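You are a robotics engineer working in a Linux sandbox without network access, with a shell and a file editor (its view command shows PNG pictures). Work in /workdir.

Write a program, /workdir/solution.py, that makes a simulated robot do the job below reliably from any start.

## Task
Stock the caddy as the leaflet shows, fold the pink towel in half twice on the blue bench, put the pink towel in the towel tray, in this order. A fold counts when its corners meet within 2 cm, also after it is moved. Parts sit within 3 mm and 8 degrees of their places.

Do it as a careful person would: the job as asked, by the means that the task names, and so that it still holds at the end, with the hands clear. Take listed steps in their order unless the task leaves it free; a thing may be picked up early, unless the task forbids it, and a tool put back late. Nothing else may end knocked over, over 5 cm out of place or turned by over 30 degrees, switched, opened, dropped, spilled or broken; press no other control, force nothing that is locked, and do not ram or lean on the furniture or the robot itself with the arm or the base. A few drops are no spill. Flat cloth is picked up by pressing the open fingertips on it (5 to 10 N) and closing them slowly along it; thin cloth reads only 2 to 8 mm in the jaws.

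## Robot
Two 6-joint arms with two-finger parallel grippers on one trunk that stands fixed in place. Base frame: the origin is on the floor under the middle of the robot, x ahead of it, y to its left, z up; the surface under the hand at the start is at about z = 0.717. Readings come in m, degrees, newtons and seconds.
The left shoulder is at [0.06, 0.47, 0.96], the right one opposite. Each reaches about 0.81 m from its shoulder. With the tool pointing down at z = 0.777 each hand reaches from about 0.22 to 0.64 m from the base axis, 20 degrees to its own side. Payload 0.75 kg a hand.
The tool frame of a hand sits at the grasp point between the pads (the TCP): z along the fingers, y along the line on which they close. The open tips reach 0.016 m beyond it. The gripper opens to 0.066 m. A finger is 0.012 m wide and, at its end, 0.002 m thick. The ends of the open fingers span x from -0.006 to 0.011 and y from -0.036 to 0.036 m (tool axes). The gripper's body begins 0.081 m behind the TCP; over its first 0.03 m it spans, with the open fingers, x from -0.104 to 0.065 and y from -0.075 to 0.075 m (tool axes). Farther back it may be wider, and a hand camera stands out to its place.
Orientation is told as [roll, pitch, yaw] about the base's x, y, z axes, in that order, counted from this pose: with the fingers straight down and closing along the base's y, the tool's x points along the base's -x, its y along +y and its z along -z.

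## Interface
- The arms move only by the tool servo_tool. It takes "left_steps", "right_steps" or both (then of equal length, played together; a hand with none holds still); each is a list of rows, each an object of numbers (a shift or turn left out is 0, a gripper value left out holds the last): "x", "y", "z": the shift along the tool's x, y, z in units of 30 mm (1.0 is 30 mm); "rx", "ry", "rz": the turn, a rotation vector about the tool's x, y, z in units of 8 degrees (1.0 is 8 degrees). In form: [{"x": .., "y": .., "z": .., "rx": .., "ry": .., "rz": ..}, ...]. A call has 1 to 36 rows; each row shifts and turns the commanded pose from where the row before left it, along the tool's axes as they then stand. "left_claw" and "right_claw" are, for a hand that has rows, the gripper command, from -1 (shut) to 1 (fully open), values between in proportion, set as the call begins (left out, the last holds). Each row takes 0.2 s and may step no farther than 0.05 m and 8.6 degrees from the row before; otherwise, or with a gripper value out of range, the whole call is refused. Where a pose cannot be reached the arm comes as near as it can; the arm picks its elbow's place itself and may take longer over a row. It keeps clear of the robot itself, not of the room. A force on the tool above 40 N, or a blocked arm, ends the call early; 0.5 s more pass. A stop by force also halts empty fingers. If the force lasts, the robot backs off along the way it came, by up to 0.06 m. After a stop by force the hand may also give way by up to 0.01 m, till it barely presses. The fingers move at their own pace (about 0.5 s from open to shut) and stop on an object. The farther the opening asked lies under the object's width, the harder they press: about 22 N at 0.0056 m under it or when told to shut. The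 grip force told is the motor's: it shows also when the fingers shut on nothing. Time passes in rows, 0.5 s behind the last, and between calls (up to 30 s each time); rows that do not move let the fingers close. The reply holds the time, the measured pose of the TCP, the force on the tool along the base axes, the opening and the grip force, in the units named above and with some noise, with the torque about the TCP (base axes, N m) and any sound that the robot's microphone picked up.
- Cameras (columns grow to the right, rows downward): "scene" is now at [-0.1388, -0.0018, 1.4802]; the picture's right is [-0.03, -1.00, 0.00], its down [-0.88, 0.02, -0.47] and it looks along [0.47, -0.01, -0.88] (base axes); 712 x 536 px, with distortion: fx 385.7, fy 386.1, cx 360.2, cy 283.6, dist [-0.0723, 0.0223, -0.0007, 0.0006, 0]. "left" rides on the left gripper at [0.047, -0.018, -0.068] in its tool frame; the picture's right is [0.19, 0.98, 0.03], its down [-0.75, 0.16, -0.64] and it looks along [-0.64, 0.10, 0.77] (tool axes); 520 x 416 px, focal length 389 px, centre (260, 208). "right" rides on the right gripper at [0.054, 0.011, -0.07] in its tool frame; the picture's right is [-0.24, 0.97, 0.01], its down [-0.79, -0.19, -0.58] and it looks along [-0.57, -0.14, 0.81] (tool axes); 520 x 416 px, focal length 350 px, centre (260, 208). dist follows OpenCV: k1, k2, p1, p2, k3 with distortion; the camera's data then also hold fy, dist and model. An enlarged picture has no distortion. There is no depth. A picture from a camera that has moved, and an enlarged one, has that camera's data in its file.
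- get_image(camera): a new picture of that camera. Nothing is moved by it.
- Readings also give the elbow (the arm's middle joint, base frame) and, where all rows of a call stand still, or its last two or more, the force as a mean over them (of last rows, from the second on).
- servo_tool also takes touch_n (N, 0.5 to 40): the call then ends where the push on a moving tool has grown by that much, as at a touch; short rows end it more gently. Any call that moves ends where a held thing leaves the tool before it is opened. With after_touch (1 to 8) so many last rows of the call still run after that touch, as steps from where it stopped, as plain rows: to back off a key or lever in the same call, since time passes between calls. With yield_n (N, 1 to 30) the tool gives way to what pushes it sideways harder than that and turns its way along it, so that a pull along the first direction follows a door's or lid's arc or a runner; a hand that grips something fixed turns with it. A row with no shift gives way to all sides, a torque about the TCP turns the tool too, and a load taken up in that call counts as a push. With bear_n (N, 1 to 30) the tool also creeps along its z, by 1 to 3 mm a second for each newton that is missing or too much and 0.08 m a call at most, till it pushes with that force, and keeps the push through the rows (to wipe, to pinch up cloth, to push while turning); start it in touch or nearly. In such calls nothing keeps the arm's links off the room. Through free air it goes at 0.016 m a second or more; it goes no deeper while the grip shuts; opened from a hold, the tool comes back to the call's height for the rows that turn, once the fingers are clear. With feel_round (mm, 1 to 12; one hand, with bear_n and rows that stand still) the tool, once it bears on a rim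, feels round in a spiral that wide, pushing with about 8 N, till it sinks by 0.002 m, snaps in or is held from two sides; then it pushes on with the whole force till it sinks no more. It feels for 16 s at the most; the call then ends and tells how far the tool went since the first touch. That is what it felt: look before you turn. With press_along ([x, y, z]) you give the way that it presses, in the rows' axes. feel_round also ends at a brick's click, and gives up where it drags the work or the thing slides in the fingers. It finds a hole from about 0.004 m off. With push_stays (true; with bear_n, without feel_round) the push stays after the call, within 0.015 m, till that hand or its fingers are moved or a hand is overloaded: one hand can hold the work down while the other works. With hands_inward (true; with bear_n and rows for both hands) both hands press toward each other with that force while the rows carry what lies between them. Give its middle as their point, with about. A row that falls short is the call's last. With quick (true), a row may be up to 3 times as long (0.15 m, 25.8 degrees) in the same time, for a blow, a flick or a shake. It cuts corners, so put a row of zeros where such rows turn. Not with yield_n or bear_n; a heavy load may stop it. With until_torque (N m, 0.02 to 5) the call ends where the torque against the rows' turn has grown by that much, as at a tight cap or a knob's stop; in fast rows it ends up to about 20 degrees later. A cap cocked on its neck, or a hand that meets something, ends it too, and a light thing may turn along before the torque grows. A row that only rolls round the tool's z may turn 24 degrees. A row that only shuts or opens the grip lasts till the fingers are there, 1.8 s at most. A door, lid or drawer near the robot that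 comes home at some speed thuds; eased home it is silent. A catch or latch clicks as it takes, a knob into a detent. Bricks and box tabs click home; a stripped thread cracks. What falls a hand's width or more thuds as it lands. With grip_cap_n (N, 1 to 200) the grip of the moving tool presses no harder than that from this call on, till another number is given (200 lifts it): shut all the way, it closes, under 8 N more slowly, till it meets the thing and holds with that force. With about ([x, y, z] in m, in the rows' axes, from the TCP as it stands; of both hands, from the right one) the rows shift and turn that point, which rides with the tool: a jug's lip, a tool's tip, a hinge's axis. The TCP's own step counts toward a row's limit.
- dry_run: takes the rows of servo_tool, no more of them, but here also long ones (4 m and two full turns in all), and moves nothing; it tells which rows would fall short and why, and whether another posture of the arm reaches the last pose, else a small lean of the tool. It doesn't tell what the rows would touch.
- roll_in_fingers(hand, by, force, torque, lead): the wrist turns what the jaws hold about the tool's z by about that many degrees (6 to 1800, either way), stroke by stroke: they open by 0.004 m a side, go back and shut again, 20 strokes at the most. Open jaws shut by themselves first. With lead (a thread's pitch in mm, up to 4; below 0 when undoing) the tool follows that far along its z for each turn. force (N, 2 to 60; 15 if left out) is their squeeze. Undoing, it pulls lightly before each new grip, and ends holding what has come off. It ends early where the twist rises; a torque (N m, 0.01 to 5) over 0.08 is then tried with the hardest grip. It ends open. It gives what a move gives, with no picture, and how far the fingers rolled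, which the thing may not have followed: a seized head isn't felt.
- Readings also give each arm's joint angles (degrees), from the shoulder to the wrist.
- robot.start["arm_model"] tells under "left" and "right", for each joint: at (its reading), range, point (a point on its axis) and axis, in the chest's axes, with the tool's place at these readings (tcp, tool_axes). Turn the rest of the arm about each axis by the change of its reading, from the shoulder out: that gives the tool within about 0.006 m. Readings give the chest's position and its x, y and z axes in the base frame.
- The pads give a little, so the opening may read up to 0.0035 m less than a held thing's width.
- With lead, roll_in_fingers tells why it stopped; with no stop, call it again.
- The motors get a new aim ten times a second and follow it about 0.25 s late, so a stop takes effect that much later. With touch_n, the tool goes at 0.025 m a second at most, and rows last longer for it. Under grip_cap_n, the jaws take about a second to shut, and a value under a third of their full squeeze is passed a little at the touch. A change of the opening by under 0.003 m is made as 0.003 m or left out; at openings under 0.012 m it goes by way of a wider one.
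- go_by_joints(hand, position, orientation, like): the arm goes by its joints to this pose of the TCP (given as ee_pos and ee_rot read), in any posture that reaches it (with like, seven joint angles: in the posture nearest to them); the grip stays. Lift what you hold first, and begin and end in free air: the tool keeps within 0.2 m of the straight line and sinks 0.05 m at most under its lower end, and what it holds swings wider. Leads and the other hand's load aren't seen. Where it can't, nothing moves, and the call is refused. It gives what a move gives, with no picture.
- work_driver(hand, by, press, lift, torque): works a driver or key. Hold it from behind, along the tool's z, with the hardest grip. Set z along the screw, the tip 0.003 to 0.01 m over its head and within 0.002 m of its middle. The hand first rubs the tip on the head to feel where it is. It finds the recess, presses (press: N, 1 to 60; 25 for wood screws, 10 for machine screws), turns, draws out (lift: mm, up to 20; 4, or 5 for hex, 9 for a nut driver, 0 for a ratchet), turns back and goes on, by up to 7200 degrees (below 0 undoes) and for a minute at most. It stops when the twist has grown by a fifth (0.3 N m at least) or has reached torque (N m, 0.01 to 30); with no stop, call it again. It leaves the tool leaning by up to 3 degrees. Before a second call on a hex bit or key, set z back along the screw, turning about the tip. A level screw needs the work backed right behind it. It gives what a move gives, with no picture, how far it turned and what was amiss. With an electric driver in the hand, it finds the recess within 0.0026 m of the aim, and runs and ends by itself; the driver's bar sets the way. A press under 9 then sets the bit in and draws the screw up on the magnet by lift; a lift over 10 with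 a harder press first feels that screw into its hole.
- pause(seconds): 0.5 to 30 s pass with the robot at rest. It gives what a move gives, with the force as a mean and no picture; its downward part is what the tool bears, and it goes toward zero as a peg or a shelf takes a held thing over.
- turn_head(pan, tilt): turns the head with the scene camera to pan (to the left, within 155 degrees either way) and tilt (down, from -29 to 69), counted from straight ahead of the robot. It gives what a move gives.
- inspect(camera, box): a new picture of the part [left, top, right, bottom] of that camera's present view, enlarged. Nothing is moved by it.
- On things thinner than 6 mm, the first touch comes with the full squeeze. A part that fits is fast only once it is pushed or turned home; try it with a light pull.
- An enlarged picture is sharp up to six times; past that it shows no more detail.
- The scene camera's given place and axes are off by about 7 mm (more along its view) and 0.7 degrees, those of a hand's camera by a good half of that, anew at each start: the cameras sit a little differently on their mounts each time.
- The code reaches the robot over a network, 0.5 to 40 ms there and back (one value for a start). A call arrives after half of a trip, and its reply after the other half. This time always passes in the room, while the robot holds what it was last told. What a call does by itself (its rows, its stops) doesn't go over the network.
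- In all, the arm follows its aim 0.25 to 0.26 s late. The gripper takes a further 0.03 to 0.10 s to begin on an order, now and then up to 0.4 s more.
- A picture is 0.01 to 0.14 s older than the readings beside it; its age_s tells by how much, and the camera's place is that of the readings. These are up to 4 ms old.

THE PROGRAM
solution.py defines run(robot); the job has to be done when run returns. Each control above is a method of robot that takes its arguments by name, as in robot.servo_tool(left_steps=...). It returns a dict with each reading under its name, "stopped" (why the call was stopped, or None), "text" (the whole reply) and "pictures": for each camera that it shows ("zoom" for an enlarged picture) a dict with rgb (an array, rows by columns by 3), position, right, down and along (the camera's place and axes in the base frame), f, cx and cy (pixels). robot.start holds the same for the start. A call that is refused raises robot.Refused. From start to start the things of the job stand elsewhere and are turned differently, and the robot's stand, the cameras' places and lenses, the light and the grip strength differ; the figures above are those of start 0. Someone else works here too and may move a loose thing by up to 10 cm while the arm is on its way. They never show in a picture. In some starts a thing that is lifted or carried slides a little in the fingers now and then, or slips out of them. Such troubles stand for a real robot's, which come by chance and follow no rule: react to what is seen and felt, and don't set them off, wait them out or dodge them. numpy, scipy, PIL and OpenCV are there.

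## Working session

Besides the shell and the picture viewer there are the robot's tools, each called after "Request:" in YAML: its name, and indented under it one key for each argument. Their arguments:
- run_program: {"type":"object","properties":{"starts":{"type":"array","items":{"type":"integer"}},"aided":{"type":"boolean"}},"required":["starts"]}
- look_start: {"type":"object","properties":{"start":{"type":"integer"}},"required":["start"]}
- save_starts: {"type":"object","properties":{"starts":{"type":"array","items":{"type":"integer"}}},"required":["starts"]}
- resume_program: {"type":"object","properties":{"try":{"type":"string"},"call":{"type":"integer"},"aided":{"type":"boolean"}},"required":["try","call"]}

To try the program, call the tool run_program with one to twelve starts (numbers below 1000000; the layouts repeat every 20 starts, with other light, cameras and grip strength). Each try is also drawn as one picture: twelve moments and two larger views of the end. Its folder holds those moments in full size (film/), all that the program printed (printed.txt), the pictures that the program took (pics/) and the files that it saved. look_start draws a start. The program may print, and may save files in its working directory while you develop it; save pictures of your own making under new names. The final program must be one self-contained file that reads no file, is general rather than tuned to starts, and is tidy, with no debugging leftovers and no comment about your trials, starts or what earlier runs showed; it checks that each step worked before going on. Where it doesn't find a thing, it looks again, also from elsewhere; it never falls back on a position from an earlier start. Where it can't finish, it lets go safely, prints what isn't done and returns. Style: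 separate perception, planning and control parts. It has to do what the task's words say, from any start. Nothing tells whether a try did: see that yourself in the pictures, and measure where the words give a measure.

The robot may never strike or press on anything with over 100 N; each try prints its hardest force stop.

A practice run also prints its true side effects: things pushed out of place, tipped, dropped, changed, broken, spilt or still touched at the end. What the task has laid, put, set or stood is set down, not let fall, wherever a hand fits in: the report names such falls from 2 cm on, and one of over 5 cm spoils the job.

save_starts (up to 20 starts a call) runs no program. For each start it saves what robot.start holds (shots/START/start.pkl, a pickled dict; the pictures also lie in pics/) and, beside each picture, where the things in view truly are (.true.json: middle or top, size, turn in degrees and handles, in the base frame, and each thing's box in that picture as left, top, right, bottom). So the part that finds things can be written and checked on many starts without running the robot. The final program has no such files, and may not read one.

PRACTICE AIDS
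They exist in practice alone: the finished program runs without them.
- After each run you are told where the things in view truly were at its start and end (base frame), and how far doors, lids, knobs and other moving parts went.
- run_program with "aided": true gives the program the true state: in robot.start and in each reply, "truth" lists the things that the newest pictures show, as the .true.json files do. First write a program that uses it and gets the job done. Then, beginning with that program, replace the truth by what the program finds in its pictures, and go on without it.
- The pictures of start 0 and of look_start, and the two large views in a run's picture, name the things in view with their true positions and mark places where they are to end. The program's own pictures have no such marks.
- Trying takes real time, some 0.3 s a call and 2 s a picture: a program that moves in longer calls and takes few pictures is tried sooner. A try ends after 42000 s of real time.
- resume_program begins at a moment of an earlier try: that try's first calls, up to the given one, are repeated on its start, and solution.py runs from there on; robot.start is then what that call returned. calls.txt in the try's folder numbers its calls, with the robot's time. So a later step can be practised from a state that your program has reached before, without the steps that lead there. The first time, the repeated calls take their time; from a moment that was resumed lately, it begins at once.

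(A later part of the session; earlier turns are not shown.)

Request:
run_program:
  starts: [100,101,102,103,104,105,106,107,108,109]

```text
start 100: the program ran to its end; ended at 557 s after 372 calls; force stops 0; side effects: none; picture: runs/054_start100/film.png
truly, at the start (base frame, m): mouthwash beaker middle [0.434, 0.26, 0.76], turned -88.0 degrees; polish tub middle [0.4, 0.427, 0.746], turned 99.0 degrees; brushing timer middle [0.434, 0.386, 0.76], turned 143.0 degrees; microbrush tube middle [0.345, 0.469, 0.757], turned -87.0 degrees; mixing pot middle [0.302, 0.408, 0.743], turned -8.0 degrees; mixing pot middle [0.276, 0.317, 0.743], turned 96.0 degrees; varnish bottle middle [0.354, 0.378, 0.755], turned -130.0 degrees; varnish bottle middle [0.366, 0.258, 0.755], turned -88.0 degrees; floss dispenser middle [0.32, 0.334, 0.748], turned 26.0 degrees; pink towel middle [0.467, 0.018, 0.72], its own corners [[0.307, 0.171, 0.72], [0.315, -0.131, 0.721], [0.619, -0.129, 0.72], [0.611, 0.174, 0.72]], 100% lying open; blue bench top [0.592, 0.018, 0.717], turned -88.0 degrees; towel tray top [0.433, -0.288, 0.721], turned -81.0 degrees; hygiene set-up board middle [0.435, 0.347, 0.721], turned -88.0 degrees; hygiene caddy middle [0.541, 0.351, 0.737], turned -88.0 degrees; towel tray middle [0.433, -0.288, 0.728], turned -81.0 degrees
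truly, at the end (base frame, m): mouthwash beaker middle [0.562, 0.428, 0.768], turned -66.0 degrees; polish tub middle [0.567, 0.365, 0.754], turned 131.0 degrees; brushing timer middle [0.571, 0.314, 0.767], turned 116.0 degrees; microbrush tube middle [0.572, 0.267, 0.764], turned -104.0 degrees; mixing pot middle [0.511, 0.309, 0.751], turned -4.0 degrees; mixing pot middle [0.513, 0.264, 0.751], turned 48.0 degrees; varnish bottle middle [0.506, 0.389, 0.762], turned -28.0 degrees; varnish bottle middle [0.508, 0.351, 0.762], turned -145.0 degrees; floss dispenser middle [0.501, 0.432, 0.756], turned -88.0 degrees; pink towel middle [0.438, -0.29, 0.735], its own corners [[0.503, -0.219, 0.73], [0.511, -0.215, 0.734], [0.515, -0.226, 0.743], [0.496, -0.216, 0.724]], 28% lying open; blue bench top [0.592, 0.018, 0.717], turned -88.0 degrees; hygiene set-up board middle [0.435, 0.347, 0.721], turned -88.0 degrees; towel tray middle [0.433, -0.288, 0.728], turned -81.0 degrees; hygiene caddy middle [0.541, 0.351, 0.737], turned -88.0 degrees

start 101: the program ran to its end; ended at 558 s after 367 calls; force stops 0; side effects: none; picture: runs/054_start101/film.png
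truly, at the start (base frame, m): mouthwash beaker middle [0.411, 0.231, 0.757], turned -82.0 degrees; polish tub middle [0.383, 0.372, 0.742], turned -34.0 degrees; brushing timer middle [0.416, 0.326, 0.756], turned 135.0 degrees; microbrush tube middle [0.313, 0.392, 0.753], turned -116.0 degrees; mixing pot middle [0.254, 0.403, 0.739], turned 116.0 degrees; mixing pot middle [0.288, 0.23, 0.739], turned -44.0 degrees; varnish bottle middle [0.352, 0.331, 0.751], turned -75.0 degrees; varnish bottle middle [0.301, 0.285, 0.751], turned -130.0 degrees; floss dispenser middle [0.236, 0.308, 0.744], turned 64.0 degrees; pink towel middle [0.471, -0.013, 0.716], its own corners [[0.296, 0.123, 0.717], [0.335, -0.177, 0.718], [0.637, -0.144, 0.717], [0.598, 0.157, 0.717]], 100% lying open; blue bench top [0.595, -0.001, 0.714], turned -82.0 degrees; hygiene caddy middle [0.522, 0.328, 0.733], turned -82.0 degrees; hygiene set-up board middle [0.405, 0.311, 0.717], turned -82.0 degrees; caddy leaflet middle [0.744, 0.081, 0.844], turned -83.0 degrees; towel tray middle [0.499, -0.364, 0.724], turned -90.0 degrees
truly, at the end (base frame, m): mouthwash beaker middle [0.535, 0.409, 0.766], turned -44.0 degrees; polish tub middle [0.547, 0.346, 0.75], turned 52.0 degrees; brushing timer middle [0.557, 0.292, 0.764], turned 108.0 degrees; microbrush tube middle [0.564, 0.245, 0.761], turned -120.0 degrees; mixing pot middle [0.501, 0.236, 0.747], turned 54.0 degrees; mixing pot middle [0.494, 0.281, 0.747], turned 84.0 degrees; varnish bottle middle [0.482, 0.364, 0.759], turned 46.0 degrees; varnish bottle middle [0.488, 0.324, 0.759], turned -161.0 degrees; floss dispenser middle [0.473, 0.407, 0.752], turned 97.0 degrees; pink towel middle [0.503, -0.368, 0.73], its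 own corners [[0.571, -0.299, 0.726], [0.577, -0.297, 0.732], [0.576, -0.311, 0.738], [0.568, -0.3, 0.721]], 26% lying open; blue bench top [0.595, -0.001, 0.714], turned -82.0 degrees; hygiene set-up board middle [0.405, 0.311, 0.717], turned -82.0 degrees; towel tray middle [0.499, -0.364, 0.724], turned -90.0 degrees; hygiene caddy middle [0.522, 0.328, 0.733], turned -82.0 degrees

start 102: the program ran to its end; ended at 564 s after 387 calls; force stops 0; side effects: none; picture: runs/054_start102/film.png
truly, at the start (base frame, m): mouthwash beaker middle [0.462, 0.17, 0.756], turned -81.0 degrees; polish tub middle [0.42, 0.311, 0.741], turned -125.0 degrees; brushing timer middle [0.359, 0.335, 0.755], turned -26.0 degrees; microbrush tube middle [0.331, 0.2, 0.752], turned 96.0 degrees; mixing pot middle [0.278, 0.26, 0.738], turned 50.0 degrees; mixing pot middle [0.325, 0.125, 0.738], turned -14.0 degrees; varnish bottle middle [0.403, 0.24, 0.75], turned 178.0 degrees; varnish bottle middle [0.442, 0.253, 0.75], turned -169.0 degrees; floss dispenser middle [0.273, 0.335, 0.743], turned 2.0 degrees; pink towel middle [0.527, -0.074, 0.714], its own corners [[0.349, 0.058, 0.714], [0.394, -0.241, 0.715], [0.694, -0.202, 0.714], [0.65, 0.097, 0.714]], 100% lying open; blue bench top [0.651, -0.06, 0.712], turned -81.0 degrees; towel tray top [0.549, -0.36, 0.716], turned -98.0 degrees; hygiene set-up board middle [0.455, 0.248, 0.716], turned -81.0 degrees; hygiene caddy middle [0.573, 0.267, 0.732], turned -81.0 degrees; towel tray middle [0.549, -0.36, 0.722], turned -98.0 degrees
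truly, at the end (base frame, m): mouthwash beaker middle [0.584, 0.348, 0.764], turned -52.0 degrees; polish tub middle [0.598, 0.285, 0.749], turned -125.0 degrees; brushing timer middle [0.608, 0.232, 0.763], turned -30.0 degrees; microbrush tube middle [0.615, 0.186, 0.76], turned 85.0 degrees; mixing pot middle [0.547, 0.22, 0.746], turned -179.0 degrees; mixing pot middle [0.554, 0.175, 0.746], turned -35.0 degrees; varnish bottle middle [0.532, 0.303, 0.758], turned -84.0 degrees; varnish bottle middle [0.538, 0.262, 0.758], turned 139.0 degrees; floss dispenser middle [0.522, 0.345, 0.751], turned 98.0 degrees; pink towel middle [0.557, -0.367, 0.729], its own corners [[0.629, -0.303, 0.724], [0.632, -0.304, 0.73], [0.637, -0.313, 0.735], [0.63, -0.305, 0.718]], 26% lying open; blue bench top [0.651, -0.06, 0.712], turned -81.0 degrees; towel tray top [0.551, -0.369, 0.716], turned -84.0 degrees; towel tray middle [0.551, -0.369, 0.722], turned -84.0 degrees; hygiene set-up board middle [0.455, 0.248, 0.716], turned -81.0 degrees

start 103: the program ran to its end; ended at 548 s after 379 calls; force stops 0; side effects: none; picture: runs/054_start103/film.png
truly, at the start (base frame, m): mouthwash beaker middle [0.449, 0.209, 0.762], turned -92.0 degrees; polish tub middle [0.454, 0.369, 0.746], turned -102.0 degrees; brushing timer middle [0.441, 0.284, 0.761], turned -85.0 degrees; microbrush tube middle [0.308, 0.36, 0.758], turned -91.0 degrees; mixing pot middle [0.312, 0.407, 0.743], turned 78.0 degrees; mixing pot middle [0.326, 0.269, 0.743], turned -132.0 degrees; varnish bottle middle [0.36, 0.401, 0.756], turned 126.0 degrees; varnish bottle middle [0.383, 0.212, 0.756], turned -92.0 degrees; floss dispenser middle [0.35, 0.339, 0.748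], turned 95.0 degrees; pink towel middle [0.464, -0.04, 0.719], its own corners [[0.316, 0.125, 0.719], [0.301, -0.177, 0.72], [0.603, -0.199, 0.719], [0.619, 0.104, 0.719]], 100% lying open; blue bench top [0.588, -0.05, 0.716], turned -92.0 degrees; towel tray top [0.455, -0.35, 0.72], turned -104.0 degrees; hygiene set-up board middle [0.458, 0.29, 0.72], turned -92.0 degrees; hygiene caddy middle [0.563, 0.286, 0.737], turned -92.0 degrees; towel tray middle [0.455, -0.35, 0.727], turned -104.0 degrees
truly, at the end (base frame, m): brushing timer middle [0.592, 0.242, 0.77], turned -105.0 degrees; microbrush tube middle [0.59, 0.191, 0.767], turned -78.0 degrees; mixing pot middle [0.523, 0.194, 0.752], turned -8.0 degrees; pink towel middle [0.461, -0.347, 0.733], its own corners [[0.543, -0.292, 0.729], [0.551, -0.3, 0.733], [0.551, -0.311, 0.746], [0.541, -0.297, 0.723]], 27% lying open; blue bench top [0.588, -0.05, 0.716], turned -92.0 degrees; towel tray top [0.455, -0.35, 0.72], turned -104.0 degrees; towel tray middle [0.455, -0.35, 0.727], turned -104.0 degrees; hygiene set-up board middle [0.458, 0.29, 0.72], turned -92.0 degrees

start 104: the program ran to its end; ended at 557 s after 374 calls; force stops 0; side effects: none; picture: runs/054_start104/film.png
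truly, at the start (base frame, m): mouthwash beaker middle [0.441, 0.184, 0.765], turned -96.0 degrees; polish tub middle [0.46, 0.371, 0.75], turned 46.0 degrees; brushing timer middle [0.395, 0.36, 0.764], turned 150.0 degrees; microbrush tube middle [0.34, 0.351, 0.761], turned 172.0 degrees; mixing pot middle [0.355, 0.394, 0.747], turned -106.0 degrees; mixing pot middle [0.326, 0.201, 0.747], turned -118.0 degrees; varnish bottle middle [0.388, 0.286, 0.759], turned -133.0 degrees; varnish bottle middle [0.374, 0.19, 0.759], turned -96.0 degrees; floss dispenser middle [0.452, 0.304, 0.752], turned 127.0 degrees; pink towel middle [0.442, -0.06, 0.724], its own corners [[0.303, 0.113, 0.724], [0.272, -0.188, 0.725], [0.573, -0.226, 0.724], [0.605, 0.075, 0.724]], 100% lying open; blue bench top [0.566, -0.077, 0.721], turned -96.0 degrees; towel tray top [0.444, -0.396, 0.725], turned -92.0 degrees; hygiene set-up board middle [0.454, 0.271, 0.725], turned -96.0 degrees; hygiene caddy middle [0.559, 0.26, 0.741], turned -96.0 degrees; towel tray middle [0.444, -0.396, 0.731], turned -92.0 degrees; caddy leaflet middle [0.74, -0.134, 0.849], turned -103.0 degrees
truly, at the end (base frame, m): mouthwash beaker middle [0.591, 0.336, 0.773], turned -72.0 degrees; polish tub middle [0.587, 0.272, 0.758], turned -1.0 degrees; brushing timer middle [0.585, 0.218, 0.772], turned 123.0 degrees; microbrush tube middle [0.58, 0.17, 0.769], turned 144.0 degrees; mixing pot middle [0.518, 0.175, 0.755], turned 177.0 degrees; mixing pot middle [0.523, 0.221, 0.755], turned -24.0 degrees; varnish bottle middle [0.528, 0.305, 0.767], turned -39.0 degrees; varnish bottle middle [0.525, 0.264, 0.767], turned -152.0 degrees; pink towel middle [0.442, -0.395, 0.739], its own corners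 [[0.505, -0.32, 0.734], [0.514, -0.318, 0.738], [0.518, -0.334, 0.748], [0.505, -0.322, 0.728]], 28% lying open; blue bench top [0.566, -0.077, 0.721], turned -96.0 degrees; towel tray top [0.444, -0.396, 0.725], turned -92.0 degrees; towel tray middle [0.444, -0.396, 0.731], turned -92.0 degrees; hygiene set-up board middle [0.454, 0.271, 0.725], turned -96.0 degrees

start 105: the program ran to its end; ended at 544 s after 365 calls; force stops 0; side effects: none; picture: runs/054_start105/film.png
truly, at the start (base frame, m): mouthwash beaker middle [0.453, 0.24, 0.76], turned -85.0 degrees; polish tub middle [0.418, 0.412, 0.745], turned -119.0 degrees; brushing timer middle [0.437, 0.32, 0.759], turned 80.0 degrees; microbrush tube middle [0.391, 0.357, 0.756], turned -25.0 degrees; mixing pot middle [0.288, 0.381, 0.742], turned -98.0 degrees; mixing pot middle [0.297, 0.254, 0.742], turned -36.0 degrees; varnish bottle middle [0.339, 0.348, 0.754], turned -135.0 degrees; varnish bottle middle [0.38, 0.234, 0.754], turned -85.0 degrees; floss dispenser middle [0.309, 0.32, 0.747], turned 110.0 degrees; pink towel middle [0.499, -0.012, 0.717], its own corners [[0.331, 0.134, 0.717], [0.353, -0.168, 0.718], [0.656, -0.152, 0.717], [0.635, 0.15, 0.717]], 100% lying open; blue bench top [0.623, -0.007, 0.714], turned -85.0 degrees; towel tray top [0.6, -0.324, 0.718], turned -119.0 degrees; hygiene set-up board middle [0.452, 0.316, 0.719], turned -85.0 degrees; hygiene caddy middle [0.566, 0.325, 0.735], turned -85.0 degrees
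truly, at the end (base frame, m): mouthwash beaker middle [0.585, 0.408, 0.769], turned -62.0 degrees; polish tub middle [0.593, 0.341, 0.753], turned -165.0 degrees; brushing timer middle [0.599, 0.285, 0.768], turned 64.0 degrees; microbrush tube middle [0.603, 0.236, 0.765], turned -31.0 degrees; mixing pot middle [0.539, 0.23, 0.75], turned -164.0 degrees; mixing pot middle [0.535, 0.278, 0.75], turned 28.0 degrees; varnish bottle middle [0.53, 0.322, 0.763], turned 159.0 degrees; varnish bottle middle [0.526, 0.365, 0.763], turned 29.0 degrees; floss dispenser middle [0.519, 0.41, 0.755], turned 94.0 degrees; pink towel middle [0.603, -0.318, 0.732], its own corners [[0.585, -0.219, 0.727], [0.587, -0.219, 0.733], [0.596, -0.224, 0.739], [0.584, -0.221, 0.721]], 26% lying open; blue bench top [0.623, -0.007, 0.714], turned -85.0 degrees; towel tray top [0.6, -0.324, 0.718], turned -119.0 degrees; hygiene set-up board middle [0.452, 0.316, 0.719], turned -86.0 degrees; hygiene caddy middle [0.566, 0.325, 0.735], turned -86.0 degrees

start 106: the program ran to its end; ended at 542 s after 371 calls; force stops 0; side effects: none; picture: runs/054_start106/film.png
truly, at the start (base frame, m): mouthwash beaker middle [0.455, 0.164, 0.762], turned -81.0 degrees; polish tub middle [0.43, 0.322, 0.747], turned 38.0 degrees; brushing timer middle [0.468, 0.26, 0.761], turned -66.0 degrees; microbrush tube middle [0.325, 0.316, 0.758], turned -142.0 degrees; mixing pot middle [0.271, 0.274, 0.744], turned 16.0 degrees; mixing pot middle [0.348, 0.254, 0.744], turned 83.0 degrees; varnish bottle middle [0.29, 0.2, 0.756], turned 160.0 degrees; varnish bottle middle [0.385, 0.153, 0.756], turned -81.0 degrees; floss dispenser middle [0.287, 0.234, 0.749], turned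 3.0 degrees; pink towel middle [0.517, -0.073, 0.721], its own corners [[0.34, 0.06, 0.721], [0.383, -0.239, 0.722], [0.684, -0.202, 0.721], [0.642, 0.097, 0.721]], 100% lying open; blue bench top [0.641, -0.06, 0.718], turned -81.0 degrees; towel tray top [0.501, -0.406, 0.722], turned -85.0 degrees; hygiene set-up board middle [0.447, 0.25, 0.722], turned -81.0 degrees; hygiene caddy middle [0.558, 0.267, 0.738], turned -81.0 degrees
truly, at the end (base frame, m): brushing timer middle [0.592, 0.231, 0.769], turned -67.0 degrees; microbrush tube middle [0.599, 0.185, 0.766], turned -156.0 degrees; mixing pot middle [0.538, 0.175, 0.752], turned -5.0 degrees; mixing pot middle [0.531, 0.221, 0.752], turned -174.0 degrees; varnish bottle middle [0.523, 0.262, 0.764], turned 129.0 degrees; pink towel middle [0.509, -0.397, 0.735], its own corners [[0.58, -0.327, 0.73], [0.582, -0.327, 0.736], [0.586, -0.34, 0.742], [0.58, -0.335, 0.725]], 26% lying open; blue bench top [0.641, -0.06, 0.718], turned -81.0 degrees; towel tray top [0.501, -0.406, 0.722], turned -85.0 degrees; towel tray middle [0.501, -0.406, 0.728], turned -85.0 degrees; hygiene set-up board middle [0.447, 0.25, 0.722], turned -81.0 degrees

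start 107: the program ran to its end; ended at 539 s after 367 calls; force stops 0; side effects: none; picture: runs/054_start107/film.png
truly, at the start (base frame, m): mouthwash beaker middle [0.442, 0.254, 0.77], turned -86.0 degrees; polish tub middle [0.337, 0.395, 0.754], turned -143.0 degrees; brushing timer middle [0.446, 0.329, 0.768], turned 151.0 degrees; microbrush tube middle [0.442, 0.459, 0.765], turned 55.0 degrees; mixing pot middle [0.274, 0.42, 0.751], turned 132.0 degrees; mixing pot middle [0.291, 0.243, 0.751], turned 178.0 degrees; varnish bottle middle [0.342, 0.342, 0.763], turned -178.0 degrees; varnish bottle middle [0.372, 0.249, 0.763], turned -86.0 degrees; floss dispenser middle [0.409, 0.392, 0.756], turned -143.0 degrees; pink towel middle [0.484, 0.011, 0.727], its own corners [[0.319, 0.158, 0.727], [0.337, -0.143, 0.728], [0.64, -0.131, 0.727], [0.622, 0.171, 0.727]], 100% lying open; blue bench top [0.608, 0.014, 0.724], turned -86.0 degrees; towel tray top [0.557, -0.295, 0.728], turned -66.0 degrees; hygiene set-up board middle [0.441, 0.339, 0.728], turned -86.0 degrees; hygiene caddy middle [0.552, 0.346, 0.745], turned -86.0 degrees; towel tray middle [0.557, -0.295, 0.734], turned -66.0 degrees
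truly, at the end (base frame, m): mouthwash beaker middle [0.571, 0.429, 0.778], turned -63.0 degrees; polish tub middle [0.579, 0.362, 0.762], turned -100.0 degrees; brushing timer middle [0.584, 0.306, 0.777], turned 134.0 degrees; microbrush tube middle [0.587, 0.259, 0.774], turned 27.0 degrees; mixing pot middle [0.523, 0.253, 0.759], turned 55.0 degrees; mixing pot middle [0.521, 0.301, 0.759], turned -70.0 degrees; varnish bottle middle [0.513, 0.386, 0.772], turned -65.0 degrees; varnish bottle middle [0.515, 0.345, 0.772], turned -134.0 degrees; floss dispenser middle [0.507, 0.431, 0.764], turned -87.0 degrees; pink towel middle [0.556, -0.295, 0.74], its own corners [[0.592, -0.203, 0.736], [0.594, -0.199, 0.742], [0.603, -0.211, 0.748], [0.59, -0.208, 0.731]], 27% lying open; blue bench top [0.608, 0.014, 0.724], turned -86.0 degrees; towel tray top [0.557, -0.295, 0.728], turned -66.0 degrees; hygiene set-up board middle [0.441, 0.339, 0.728], turned -86.0 degrees; hygiene caddy middle [0.552, 0.346, 0.745], turned -86.0 degrees; towel tray middle [0.557, -0.295, 0.734], turned -66.0 degrees

start 108: the program ran to its end; ended at 544 s after 367 calls; force stops 0; side effects: none; picture: runs/054_start108/film.png
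truly, at the start (base frame, m): mouthwash beaker middle [0.414, 0.343, 0.756], turned -89.0 degrees; polish tub middle [0.393, 0.482, 0.74], turned -176.0 degrees; brushing timer middle [0.433, 0.423, 0.755], turned 143.0 degrees; microbrush tube middle [0.342, 0.536, 0.752], turned -31.0 degrees; mixing pot middle [0.425, 0.545, 0.737], turned 36.0 degrees; mixing pot middle [0.304, 0.323, 0.737], turned -127.0 degrees; varnish bottle middle [0.317, 0.452, 0.75], turned -98.0 degrees; varnish bottle middle [0.348, 0.342, 0.75], turned -89.0 degrees; floss dispenser middle [0.268, 0.402, 0.743], turned -108.0 degrees; pink towel middle [0.444, 0.097, 0.713], its own corners [[0.286, 0.253, 0.713], [0.289, -0.05, 0.714], [0.593, -0.052, 0.713], [0.59, 0.25, 0.713]], 100% lying open; blue bench top [0.568, 0.095, 0.71], turned -89.0 degrees; hygiene set-up board middle [0.417, 0.427, 0.714], turned -89.0 degrees; hygiene caddy middle [0.521, 0.429, 0.731], turned -89.0 degrees
truly, at the end (base frame, m): mouthwash beaker middle [0.545, 0.512, 0.765], turned -67.0 degrees; polish tub middle [0.55, 0.444, 0.749], turned -155.0 degrees; brushing timer middle [0.552, 0.387, 0.764], turned 114.0 degrees; microbrush tube middle [0.553, 0.338, 0.76], turned -60.0 degrees; mixing pot middle [0.487, 0.384, 0.746], turned 57.0 degrees; mixing pot middle [0.488, 0.335, 0.746], turned 173.0 degrees; varnish bottle middle [0.485, 0.429, 0.758], turned 173.0 degrees; varnish bottle middle [0.484, 0.471, 0.758], turned -29.0 degrees; floss dispenser middle [0.479, 0.517, 0.751], turned -90.0 degrees; pink towel middle [0.562, -0.218, 0.727], its own corners [[0.61, -0.133, 0.723], [0.619, -0.134, 0.727], [0.622, -0.145, 0.734], [0.612, -0.138, 0.717]], 27% lying open; blue bench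 top [0.568, 0.095, 0.71], turned -89.0 degrees; towel tray top [0.557, -0.224, 0.714], turned -74.0 degrees; hygiene set-up board middle [0.417, 0.427, 0.714], turned -89.0 degrees; hygiene caddy middle [0.521, 0.429, 0.731], turned -89.0 degrees

start 109: the program ran to its end; ended at 591 s after 385 calls; force stops 0; side effects: none; picture: runs/054_start109/film.png
truly, at the start (base frame, m): mouthwash beaker middle [0.441, 0.334, 0.757], turned -88.0 degrees; polish tub middle [0.426, 0.525, 0.743], turned 96.0 degrees; brushing timer middle [0.366, 0.446, 0.756], turned 171.0 degrees; microbrush tube middle [0.453, 0.445, 0.753], turned 159.0 degrees; mixing pot middle [0.277, 0.51, 0.74], turned -166.0 degrees; mixing pot middle [0.316, 0.305, 0.74], turned -60.0 degrees; varnish bottle middle [0.355, 0.507, 0.751], turned 94.0 degrees; varnish bottle middle [0.366, 0.331, 0.751], turned -88.0 degrees; floss dispenser middle [0.283, 0.402, 0.745], turned 162.0 degrees; pink towel middle [0.477, 0.089, 0.718], its own corners [[0.315, 0.241, 0.718], [0.325, -0.061, 0.719], [0.629, -0.058, 0.718], [0.619, 0.245, 0.718]], 100% lying open; blue bench top [0.601, 0.089, 0.715], turned -88.0 degrees; towel tray top [0.489, -0.211, 0.719], turned -110.0 degrees; hygiene set-up board middle [0.443, 0.418, 0.719], turned -88.0 degrees; hygiene caddy middle [0.561, 0.422, 0.734], turned -88.0 degrees; towel tray middle [0.489, -0.211, 0.726], turned -110.0 degrees
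truly, at the end (base frame, m): mouthwash beaker middle [0.581, 0.497, 0.765], turned -67.0 degrees; polish tub middle [0.587, 0.437, 0.75], turned 76.0 degrees; brushing timer middle [0.591, 0.386, 0.764], turned 132.0 degrees; microbrush tube middle [0.592, 0.341, 0.761], turned 140.0 degrees; mixing pot middle [0.534, 0.338, 0.748], turned -85.0 degrees; mixing pot middle [0.532, 0.382, 0.748], turned 1.0 degrees; varnish bottle middle [0.527, 0.46, 0.759], turned 134.0 degrees; varnish bottle middle [0.529, 0.422, 0.759], turned -17.0 degrees; floss dispenser middle [0.522, 0.501, 0.752], turned 92.0 degrees; pink towel middle [0.487, -0.215, 0.732], its own corners [[0.552, -0.148, 0.728], [0.554, -0.142, 0.734], [0.554, -0.156, 0.74], [0.552, -0.141, 0.722]], 25% lying open; blue bench top [0.601, 0.089, 0.715], turned -88.0 degrees; towel tray top [0.49, -0.211, 0.719], turned -92.0 degrees; hygiene set-up board middle [0.443, 0.418, 0.719], turned -88.0 degrees; hygiene caddy middle [0.561, 0.422, 0.734], turned -88.0 degrees
```

```bash
cd /workdir && wc -l src/*.py && cat src/52_folding.py
```

```text
    20 src/00_head.py
    97 src/05_models.py
   189 src/10_geometry.py
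   111 src/20_view.py
   235 src/22_calib.py
   432 src/24_parts.py
   155 src/26_towel.py
   251 src/30_plan.py
   132 src/32_plan_towel.py
   188 src/40_control.py
   341 src/50_task.py
   306 src/52_folding.py
  2457 total

# Looks at the open towel: the target beside its middle, then distance, yaw, lean and roll.
LEFT_TOWEL_LOOKS = ((0, 0, 0.42, -75, 10, 0), (-0.1, 0.1, 0.30, -10, -20, 0),
                    (0.15, 0.15, 0.30, -30, 15, 0), (-0.1, -0.1, 0.35, -60, 15, 0))
RIGHT_TOWEL_LOOKS = ((0, 0, 0.40, 10, -15, 0), (-0.1, -0.15, 0.28, -30, -20, 0),
                     (-0.15, -0.05, 0.28, 70, -10, 0), (0.15, -0.15, 0.26, 30, 20, 0),
                     (0.1, 0.1, 0.42, 45, 20, -15), (-0.15, 0.15, 0.30, 70, 20, 0),
                     (0, 0, 0.36, 100, 5, 15), (-0.05, -0.1, 0.33, 35, -30, -10))
FULL_GRIP = 200
MOST_TOWEL_SETBACKS = 6


class Folding:
    """Folds the towel, first away from the robot with both hands, then to the left with the right
    hand, which also draws it into the tray."""

    def __init__(self, rig, bench, parts):
        self.rig, self.left, self.right = rig, rig.left, rig.right
        self.bench, self.parts = bench, parts
        self.cloth = self.tray = None
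        self.nudged = False

    def run(self):
        self.measure()
        setbacks = 0
        while step := self.next_step():
            try:
                step()
                if self.next_step() == step:
                    raise Failure("the towel did not follow the hand")
            except Failure as failure:
                note("FAIL", failure)
                self.let_go()
                setbacks += 1
                if setbacks > MOST_TOWEL_SETBACKS:
                    raise
                self.find_cloth(2)
                self.find_tray()

    def next_step(self):
        """What is to be done with the towel as it was last seen; None if it lies folded in the tray."""
        layers = layers_of(self.cloth)
        if layers is None:
            raise Failure("the towel lies crumpled")
        if layers == 4 and self.tray.distance_to(self.cloth.points).max() < 0.008:
            return None
        if layers == 1 and not self.nudged and room_beside(self.cloth, self.tray) < LEAST_ROOM:
            return self.make_room
        return {1: self.fold_away, 2: self.fold_left, 4: self.put_in_tray}[layers]

    def undone(self):
        folded = self.cloth is not None and layers_of(self.cloth) == 4
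        return "the towel is not " + ("" if folded else "folded and not ") + "in the tray"

    def let_go(self):
        """Lays down what the hands still hold, and takes them out of the way."""
        low = {arm: [shifted(arm.where(), UP * min(self.bench + 0.03 - apply(arm.where(), TIP)[2], 0.0))]
               for arm in (self.left, self.right) if arm.opening() < 0.06}
        if low:
            self.rig.move(low, 0.06)
            self.rig.grip(low, 0.04, rest=3)
            self.rig.move({arm: [shifted(T, UP * 0.1)] for arm, [T] in low.items()}, 0.07, opening=FULL_OPENING)
        self.left.move(parking_pose(self.left.body))

    def look_at(self, arm, target, *how):
        view = look_at(arm, target, *how, self.bench + 0.13)
        view.clear = view.beside(self.parts)
        return view

    def survey(self, arm, likeness, near, above):
        """The whole outline of the towel or the tray, from as many looks as that takes."""
        target, views, outline = at_height(near, self.bench + above), [], None
        elsewhere = target + 0.16 * circle(5)
        for count in range(7):
            outward = np.degrees(bearing(target - arm.body.chain.shoulder))
            views.append(self.look_at(arm, target, 0.36, outward + (-35, 30, 0)[count % 3], -22, 0))
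            outline = Chart(views, target[2]).outline(likeness)
            if outline is None:
                target = elsewhere[count % 5]
            elif len(outline.unseen) > 10:
                target = outline.unseen[len(outline.unseen) // 2]
            elif count:
                break
            else:
                target = outline.middle
        if outline is None:
            raise Failure("the towel or its tray was not found")
        note("survey", len(views), mm(outline.middle), mm(outline.size), np.degrees(outline.yaw), outline.fullness)
        return outline

    def find_cloth(self, layers):
        self.cloth = self.survey(self.right, pinkness, self.cloth.middle, 0.003 * layers)

    def find_tray(self):
        near = self.tray.middle if self.tray else self.cloth.middle - 0.32 * self.cloth.left
        self.tray = self.survey(self.right, tealness, near, TRAY_RIM)

    def measure(self):
        """Finds the towel with the left arm, and calibrates the right arm on its corners."""
        left, right, level = self.left, self.right, self.bench + 0.003
        between_arms = (left.body.chain.shoulder + right.body.chain.shoulder) / 2 + [0.4, 0.05, 0]
        for aside in (0.0, 0.025, -0.025):
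            cloth = self.survey(left, pinkness, between_arms, 0.003)
            theirs = [self.look_at(left, apply(cloth.frame, [x, y + aside, 0]), *how)
                      for x, y, *how in LEFT_TOWEL_LOOKS]
            left.move(parking_pose(left.body))
            colours = bench_colour(theirs[0]), bench_colour(self.look_at(right, cloth.middle, 0.4, 40, -5, 0))
            if all(colour is not None for colour in colours):
                right.balance = right.balance * colours[0] / colours[1]
            views = [self.look_at(right, apply(cloth.frame, [x, y + aside, 0]), *how)
                     for x, y, *how in RIGHT_TOWEL_LOOKS]
            if calibrate_on_towel(right.body, views, theirs, cloth):
                self.cloth = Chart(views, level).outline(pinkness)
                KEEP.update(left=left.body.errors, right=right.body.errors, right_balance=right.balance, bench=self.bench)
                return self.find_tray()
        raise Failure("the towel could not be measured")

    def make_room(self):
        """Takes the tray by its right wall and slides it a little away from the towel."""
        arm, tray = self.right, self.tray
        wall = at_height(tray.middle, self.bench + 0.010) - (tray.size[1] / 2 - 0.004) * tray.left
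        hand = reaching(arm.body, tips_at(wall, tray.yaw))
        aside = nudge_clear_of(self.cloth, tray) @ hand
        arm.move(shifted(hand, UP * 0.08), opening=0.04)
        if not arm.lower(hand, (0.03, 0.012, 0.0)):
            raise Failure("the fingers met the tray's rim")
        arm.grip(0.0, rest=5, grip_cap_n=FULL_GRIP)
        note("wall gap", arm.opening(), mm(aside[:3, 3] - hand[:3, 3]), np.degrees(yaw_of(aside) - yaw_of(hand)), mm(room_beside(self.cloth, tray)))
        if arm.opening() < 0.001:
            raise Failure("the tray is not in the hand")
        self.nudged = True
        arm.move(*(between(hand, aside, share) for share in np.linspace(0.1, 1, 10)), speed=0.03, free=False)
        arm.grip(0.04, rest=3)
        arm.move(shifted(aside, UP * 0.08), speed=0.08)
        arm.grip(FULL_OPENING)
        self.find_tray()
        self.find_cloth(1)
        note("room gap", mm(room_beside(self.cloth, self.tray)))

    def check_hold(self, arms, pinch):
        if any(arm.opening() < pinch.least_gap for arm in arms):
            raise Failure("the towel is not in the hand")

    def pinch(self, hands, pinch, inward=np.zeros(3)):
        """Presses the open fingertips on the cloth at these poses, and shuts them slowly along it."""
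        def lifted(height):
            return {arm: [shifted(hand, UP * height)] for arm, hand in hands.items()}

        for height, speed in ((0.05, 0.12), (0.02, 0.06), (0.007, 0.03)):
            self.rig.move(lifted(height), speed, opening=pinch.opening, grip_cap_n=FULL_GRIP)
        self.rig.move(lifted(0.0), 0.03, rest=2, pushes=dict.fromkeys(hands, pinch.press))
        for _ in range(2):
            lacking = {arm: np.clip(pinch.press - arm.read("force")[2], 0.0, 4.0) for arm in hands}
            note("press", [(arm.read("force")[2], mm(apply(arm.where(), TIP) - apply(hands[arm], TIP))) for arm in hands])
            if max(lacking.values()) < 1.0:
                break
            self.rig.play({arm: [arm.harder(lacking[arm])] * 3 for arm in hands}, None)
        step = pinch.opening / 16 * inward
        for share in (0.75, 0.5, 0.25, 0.0):
            self.rig.play({arm: [shifted(arm.command, n * step * (share > 0)) for n in (1, 2)] for arm in hands},
                          share * pinch.opening)
        note("closed", [(arm.read("force")[2], mm(apply(arm.where(), TIP) - apply(hands[arm], TIP))) for arm in hands])
        hands = {arm: shifted(hand, 6 * step) for arm, hand in hands.items()}
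        self.rig.move(lifted(0.015), 0.03, rest=2, opening=0.0)
        note("gap", [arm.opening() for arm in hands])
        self.check_hold(hands, pinch)

    def carry(self, stops, pinch, speed=0.06, rest=1):
        """Takes the held cloth through the stops, one at a time."""
        for poses in zip(*stops.values()):
            for _ in range(2):
                whole = self.rig.move({arm: [T] for arm, T in zip(stops, poses)}, speed, rest)
                self.check_hold(stops, pinch)
                if whole:
                    break

    def edge_in(self, view, layers, expected, way, band=0.012):
        """Where a view shows the towel's edge that faces this way near this point, or None."""
        expected = at_height(expected, self.bench + CLOTH_THICKNESS * layers)
        outline = Chart([view], expected[2]).outline(pinkness, expected)
        edge = outline.edge(expected, way, band) if outline else None
        return at_height(edge, self.bench) if outline and outline.shows(edge) else None

    def confirm_edge(self, view, layers, expected, way, band=0.012):
        edge = self.edge_in(view, layers, expected, way, band)
        if edge is None or flat_distance(edge, expected) > 0.018:
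            raise Failure("the towel is not where it was")
        return edge

    def far_corner_offset(self, arm, expected, outward):
        """How far ahead of this point, and to its left, the corner lies that trails on the bench.

        The second is None where the hanging cloth hides it."""
        view, ahead = arm.look(), self.cloth.ahead
        edges = [(self.edge_in(view, 1, expected - along * outward, ahead), along)
                 for along in (0.025, 0.05, 0.075, 0.1)]
        beyond = np.median([0.0] + [(edge - expected) @ ahead - 0.07 * along
                                    for edge, along in edges if edge is not None])
        side = self.edge_in(view, 1, expected + (beyond - 0.012) * ahead, outward, 0.006)
        if side is None or abs((side - expected) @ outward) > 0.025:
            return beyond, None
        return beyond, (side - expected) @ self.cloth.left + 0.001

    def fold_away(self):
        cloth, pinch = self.cloth, CORNER_PINCH
        ahead, sides = cloth.ahead, {self.left: 1, self.right: -1}
        yaws = {arm: cloth.yaw - side * np.pi / 2 for arm, side in sides.items()}
        corners = dict(zip(sides, cloth.corners))
        self.rig.move({arm: [tips_at(corners[arm] + 0.015 * ahead + 0.05 * side * cloth.left + UP * 0.13, yaws[arm])]
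                       for arm, side in sides.items()}, rest=4, opening=FULL_OPENING)
        points = {}
        for arm, side in sides.items():
            view, outward = arm.look(), side * cloth.left
            front = self.confirm_edge(view, 1, corners[arm] - 0.025 * outward, -ahead)
            corner = self.confirm_edge(view, 1, front + 0.025 * (ahead + outward), outward) - 0.025 * ahead
            note("corner", mm(corner - corners[arm]), mm(corner - tc()[(1 - side) // 2]))
            points[arm] = corner + pinch.inset * ahead - CORNER_MARGIN * outward
        hands = {arm: tips_at(points[arm] + UP * pinch.height, yaws[arm]) for arm in sides}
        self.pinch(hands, pinch)
        aside = np.clip(ROOM_WANTED - room_beside(cloth, self.tray), 0.0, 0.03) * cloth.left
        self.carry({arm: [shifted(hand, aside + 0.05 * ahead + UP * 0.1), shifted(hand, aside + 0.02 * ahead + UP * 0.21)]
                    for arm, hand in hands.items()}, pinch, 0.08, 3)
        expected = {arm: points[arm] + aside + 0.121 * ahead + side * CORNER_MARGIN * cloth.left
                    for arm, side in sides.items()}
        offsets = {arm: self.far_corner_offset(arm, expected[arm], side * cloth.left) for arm, side in sides.items()}
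        seen = [left for _, left in offsets.values() if left is not None] or [-0.003]
        ends = {}
        for arm, side in sides.items():
            beyond, left = offsets[arm]
            corner = expected[arm] + beyond * ahead + (seen[0] if left is None else left) * cloth.left
            note("far", mm(beyond), left, mm((corner - tc()[(5 + side) // 2]) @ cloth.frame[:3, :3]))
            ends[arm] = (corner + (CORNER_DRIFT[arm.side] - pinch.flap) * ahead
                         + (LAYER_LEAD[arm.side] - side * CORNER_MARGIN) * cloth.left)

        def way(*stations):
            return {arm: fold_way(arm.body, ends[arm], yaws[arm], ahead, stations) for arm in sides}

        self.carry(way(*FIRST_FOLD_WAY), pinch)
        self.rig.move(way(FIRST_FOLD_WAY[-1]), rest=4, opening=0.04)
        self.rig.move(way((0.0, 0.13)), 0.07, opening=FULL_OPENING)
        note("FOLD1", mm((tc()[[0, 1]] - tc()[[3, 2]]) @ cloth.frame[:3, :3]))
        self.left.move(parking_pose(self.left.body))
        self.find_cloth(2)

    def pinch_right_edge(self, pinch, layers):
        """Pinches the middle of the cloth's right edge; the point on the bench where that was."""
        arm, cloth = self.right, self.cloth
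        expected = at_height(cloth.edge(cloth.middle + 0.003 * cloth.ahead, -cloth.left), self.bench)
        arm.move(reaching(arm.body, tips_at(expected - 0.06 * cloth.ahead + UP * 0.11, cloth.yaw)),
                 rest=4, opening=FULL_OPENING)
        edge = self.confirm_edge(arm.look(), layers, expected, -cloth.left, 0.03)
        note("edge", mm((edge - expected) @ cloth.left), mm((edge - tc()[2]) @ cloth.frame[:3, :3]))
        point = edge + pinch.inset * cloth.left
        hand = tilted(tips_at(point + UP * pinch.height, cloth.yaw), EDGE_ROLL * cloth.ahead)
        gathered = 0.4 * pinch.opening * cloth.left
        hand = shifted(reaching(arm.body, shifted(hand, gathered), level=True), -gathered)
        self.pinch({arm: hand}, pinch, cloth.left)
        return point

    def trailing_corner(self, expected):
        """Where the left camera sees the far corner of the lifted strip's left end."""
        ahead, left = self.cloth.ahead, self.cloth.left
        for how in ((0.4, -70, 8, 0), (0.36, -55, 15, 0), (0.44, -85, 8, 0)):
            view = self.look_at(self.left, expected - 0.075 * ahead, *how)
            end = self.edge_in(view, 2, expected - 0.045 * ahead, left, 0.03)
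            side = None if end is None else self.edge_in(view, 2, end - 0.02 * left + 0.045 * ahead, ahead)
            if side is not None:
                return side + 0.02 * left
        return expected

    def fold_left(self):
        arm, cloth, pinch = self.right, self.cloth, END_PINCH
        point = self.pinch_right_edge(pinch, 2)
        self.carry({arm: fold_way(arm.body, point, cloth.yaw, cloth.left, ((-0.04, 0.105), (0.0, 0.185)))},
                   pinch, 0.08, 3)
        far = self.trailing_corner(point + 0.145 * cloth.left + 0.075 * cloth.ahead)
        note("end", mm((far - tc()[[0, 3]]) @ cloth.left), mm((far - tc()[[0, 3]]) @ cloth.ahead), mm((tc()[3] - point) @ cloth.frame[:3, :3]))
        margin = (cloth.edge(point, cloth.ahead) - point) @ cloth.ahead
        flap = pinch.flap + (-0.008 if arm.opening() > DOUBLED_GAP else -0.001)
        end = far - margin * cloth.ahead - flap * cloth.left

        def way(*stations):
            return fold_way(arm.body, end, cloth.yaw, cloth.left, stations)

        self.carry({arm: way(*SECOND_FOLD_WAY)}, pinch)
        # The finger behind the gathered end stays in its place, so that the end can only fall forward.
        half, whole, *away = way((-0.0145, 0.028), (-0.029, 0.028), (-0.06, 0.036), (-0.07, 0.12))
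        for hand, opening in ((half, 0.037), (whole, FULL_OPENING)):
            arm.move(opened(hand, opening), speed=0.04, rest=0, opening=opening)
        arm.move(*(opened(hand, FULL_OPENING) for hand in away), speed=0.05)
        note("FOLD2", gap4(cloth.ahead))
        self.left.move(parking_pose(self.left.body))
        self.find_cloth(4)

    def put_in_tray(self):
        arm, pinch = self.right, SPINE_PINCH
        self.find_tray()
        point = self.pinch_right_edge(pinch, 3)
        stops = way_into_tray(arm.body, point, self.cloth, self.tray, self.bench + TRAY_FLOOR)
        self.carry({arm: stops}, pinch, 0.05)
        arm.grip(0.05, rest=4)
        arm.move(reaching(arm.body, shifted(stops[-1], UP * 0.1)), speed=0.06, opening=FULL_OPENING)
        note("LAID", gap4(heading(yaw_of(stops[-1]))))
        self.cloth = self.survey(arm, pinkness, self.tray.middle, 0.016)
        note("in tray", mm(apply(inverse(pose(self.tray.middle, turn(UP * yaw_of(stops[-1])))), self.cloth.middle)), mm(self.tray.distance_to(self.cloth.points).max()))
```

```bash
cd /workdir && cat src/32_plan_towel.py && cat an36.py && cat build.sh && cat ex12.py && cat run_main.py
```

```text
# ======================================================================
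# Planning: the folds and the way into the tray
# ======================================================================

@dataclass(frozen=True)
class Pinch:
    """How an edge of the towel is pinched up: the opening, how far inside the edge the hand stands,
    the pressed layers' height, the press in newtons, and the least gap that tells a whole hold."""
    opening: float
    inset: float
    height: float
    press: float
    least_gap: float

    @property
    def flap(self):
        """The length of cloth that is gathered between the fingers."""
        return self.inset + self.opening / 2


CORNER_PINCH = Pinch(0.050, 0.018, 0.004, 7.0, 0.002)
END_PINCH = Pinch(0.050, 0.025, 0.005, 9.0, 0.0054)
SPINE_PINCH = Pinch(0.066, 0.020, 0.009, 8.0, 0.0068)
# From this gap on, the two layers' ends are doubled over in the jaws; under it they stand up.
DOUBLED_GAP = 0.008
# How far from the towel's side its corners are pinched.
CORNER_MARGIN = 0.014
# The first fold lays the upper layer this far to the left: as the inner layer of the second fold
# it has the shorter way round, and would else stand out at the other end.
LAYER_LEAD = {"left": 0.018, "right": 0.009}
# That turns the lower layer a little, so that its far corners come to lie this much farther ahead.
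CORNER_DRIFT = {"left": 0.003, "right": -0.0055}
# The ways of the folds: how far the fingertips are short of their end, how far above the bench,
# and the hand's turn. The first fold's crease is stiff, and buckles in the second unless it leads.
FIRST_FOLD_WAY = ((0.115, 0.129), (0.055, 0.074), (0.0, 0.018))
SECOND_FOLD_WAY = ((0.105, 0.13, -0.5), (0.06, 0.082, -0.6), (0.016, 0.047, -0.35), (0.002, 0.034), (0.0, 0.028))
# The turn by which the finger that stands beyond a thick edge is brought down to the bench.
EDGE_ROLL = 0.07
# The gap between towel and tray that the fingers want, and the least at which they can begin.
ROOM_WANTED, LEAST_ROOM = 0.02, 0.008
# A tray that is in the way is nudged aside by so little that it still stands in its place.
MOST_NUDGE, MOST_NUDGE_TURN = 0.035, np.radians(21)
# The rim draws the upper layers back; fingers that point the way of the drag make up for that.
DRAG_ROLL = 0.7


def layers_of(cloth):
    """In how many layers the towel lies, told by its outline; None if it lies in no plain shape."""
    for layers, size in ((1, (1, 1)), (2, (0.5, 1)), (4, (0.5, 0.5))):
        if np.abs(cloth.size - TOWEL_SIDE * np.array(size)).max() < 0.045 and cloth.fullness > 0.72:
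            return layers
    return None


def tilted(T, rotation_vector):
    """The hand's pose, turned about its fingertips."""
    tips = apply(T, TIP)
    return pose(tips, turn(rotation_vector)) @ pose(-tips) @ T


def reaching(body, T, level=False, most=45):
    """The pose, its fingers leaning out as little as the arm needs to reach it.

    If the tips are to stay level, they lean only about their closing line."""
    axis = np.cross(heading(bearing(T[:3, 3] - body.chain.shoulder)), UP)
    if level:
        axis = T[:3, 1] * np.sign(T[:3, 1] @ axis)
    for spare, lean in product((0.05, 0.035, 0.02), np.radians(np.arange(0, most + 1, 3))):
        if body.reaches(tilted(T, axis * lean), spare):
            return tilted(T, axis * lean)
    raise Failure("a place is out of reach")


def rolled(body, T):
    """The pose, its fingers pointing to its right as far as a drag wants and the arm allows."""
    for roll, lean in product(np.linspace(DRAG_ROLL, 0.0, 8), (0.0, 0.08, 0.16)):
        hand = tilted(tilted(T, roll * T[:3, 0]), -lean * T[:3, 1])
        if body.reaches(hand, 0.04):
            return hand
    return reaching(body, T)


def fold_way(body, end, yaw, way, stations):
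    """Hand poses that bring the fingertips, station by station, to the end of a fold that goes this way."""
    def hand(short, above, turned=0.0):
        return reaching(body, tips_at(end - short * way + UP * above, yaw + turned))

    return [hand(*station) for station in stations]


def opened(T, opening):
    """The pose, lifted so that neither fingertip sinks as a leaning hand opens so far."""
    return shifted(T, UP * abs(T[2, 1]) * opening / 2)


def right_side(cloth, as_far_as):
    """Points along the open towel's right side, from its near end to this share of its length."""
    return apply(cloth.frame, [[(share - 0.5) * TOWEL_SIDE, -cloth.size[1] / 2, 0]
                               for share in np.linspace(-0.05, as_far_as, 30)])


def room_beside(cloth, tray):
    """The gap between the tray and the open towel's near half, where the fingers have to work."""
    return tray.distance_to(right_side(cloth, 0.53)).min()


def nudge_clear_of(cloth, tray):
    """The least motion of the tray that makes room beside the towel, as far as the tray may be moved."""
    side = right_side(cloth, 1.0)

    def motion(shift, angle):
        return pose(tray.middle - shift * cloth.left, turn(UP * angle)) @ pose(-tray.middle)

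    def merit(how):
        room = tray.distance_to(apply(inverse(motion(*how)), side)).min()
        return min(room, ROOM_WANTED + 0.01) - 0.3 * how[0] - 0.02 * abs(how[1])

    return motion(*max(product(np.linspace(0, MOST_NUDGE, 8), np.linspace(-1, 1, 15) * MOST_NUDGE_TURN),
                       key=merit))


def way_into_tray(body, spine, bundle, tray, floor):
    """Hand poses that draw the folded towel by its spine over the rim, to lie square in the tray."""
    straight = bearing(tray.middle - bundle.middle) + np.pi / 2
    yaw = straight + wrap(tray.yaw - straight, np.pi / 2)
    way = heading(yaw - np.pi / 2)
    end = at_height(tray.middle, floor) + 0.039 * way + 0.003 * heading(yaw)
    stations = ((spine + UP * 0.052, bundle.yaw), (spine + 0.02 * way + UP * 0.058, bundle.yaw),
                (end - 0.08 * way + UP * 0.052, yaw), (end - 0.02 * way + UP * 0.042, yaw),
                (end + UP * 0.028, yaw))
    return [rolled(body, tips_at(point, turned)) for point, turned in stations]
# compact table of towel results
import sys,re,glob,numpy as np
A=[]
for d in sorted(sum([glob.glob(f'runs/{r}_start*') for r in sys.argv[1:]],[])):
    o=open(d+'/out.txt').read();f=lambda k:eval(re.findall(k+r' (.*)',o)[-1])
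    fails=re.findall(r'(?:FAIL|EXC) (.{0,60})',o)
    if 'LAID' not in o: print(d[5:],fails);continue
    a,b,c=np.array(f('FOLD1')),f('FOLD2'),f('LAID');row=[*a[0,:2],*a[1,:2],*b[1],*b[3],b[5],*c[1],*c[3],c[5],c[7],b[3][0]+b[3][1]-b[3][2]];A.append(row)
    fmt='%3d %2d %3d %2d | x%3d%3d%3d y%3d%3d%3d =%2d | x%3d%3d%3d y%3d%3d%3d =%2d (%2d) G%2d'
    print('%-7s'%(d[5:9]+d[14:]),fmt%tuple(row),*[round(float(g)*1e4) for g in re.findall(r'\] gap \[(\S+)\]',o)],re.findall(r'in tray .* (\S+)',o)[-1],fails or '')
for n,v in(('mean',np.mean(A,0)),('std',np.std(A,0))): print('%-7s'%n,fmt%tuple(np.round(v)))
#!/bin/bash
# usage: build.sh [extra experiment file]
cd /workdir; cat src/*.py $1 devhook.py > solution.py; python3 -m py_compile solution.py
def run(robot):
    rig=Rig(robot)
    rig.right.move(parking_pose(rig.right.body))
    S=Stocking(rig.left);S.measure()
    F=Folding(rig,S.caddy.board_height-BOARD_THICKNESS,S.parts());F.measure()
    KEEP['off']=at_height((F.cloth.corners-tc()).mean(0),0);F.measure=lambda:0
    F.run()


def run(robot):
    rig = Rig(robot)
    job = stocking = Stocking(rig.left)
    try:
        rig.right.move(parking_pose(rig.right.body))
        stocking.run()
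        job = Folding(rig, stocking.caddy.board_height - BOARD_THICKNESS, stocking.parts())
        job.run()
    except Failure as failure:
        print(f"Stopped because {failure}: {job.undone()}.")
    with suppress(Failure):
        rig.move({arm: [parking_pose(arm.body)] for arm in (rig.left, rig.right)}, opening=FULL_OPENING)
```

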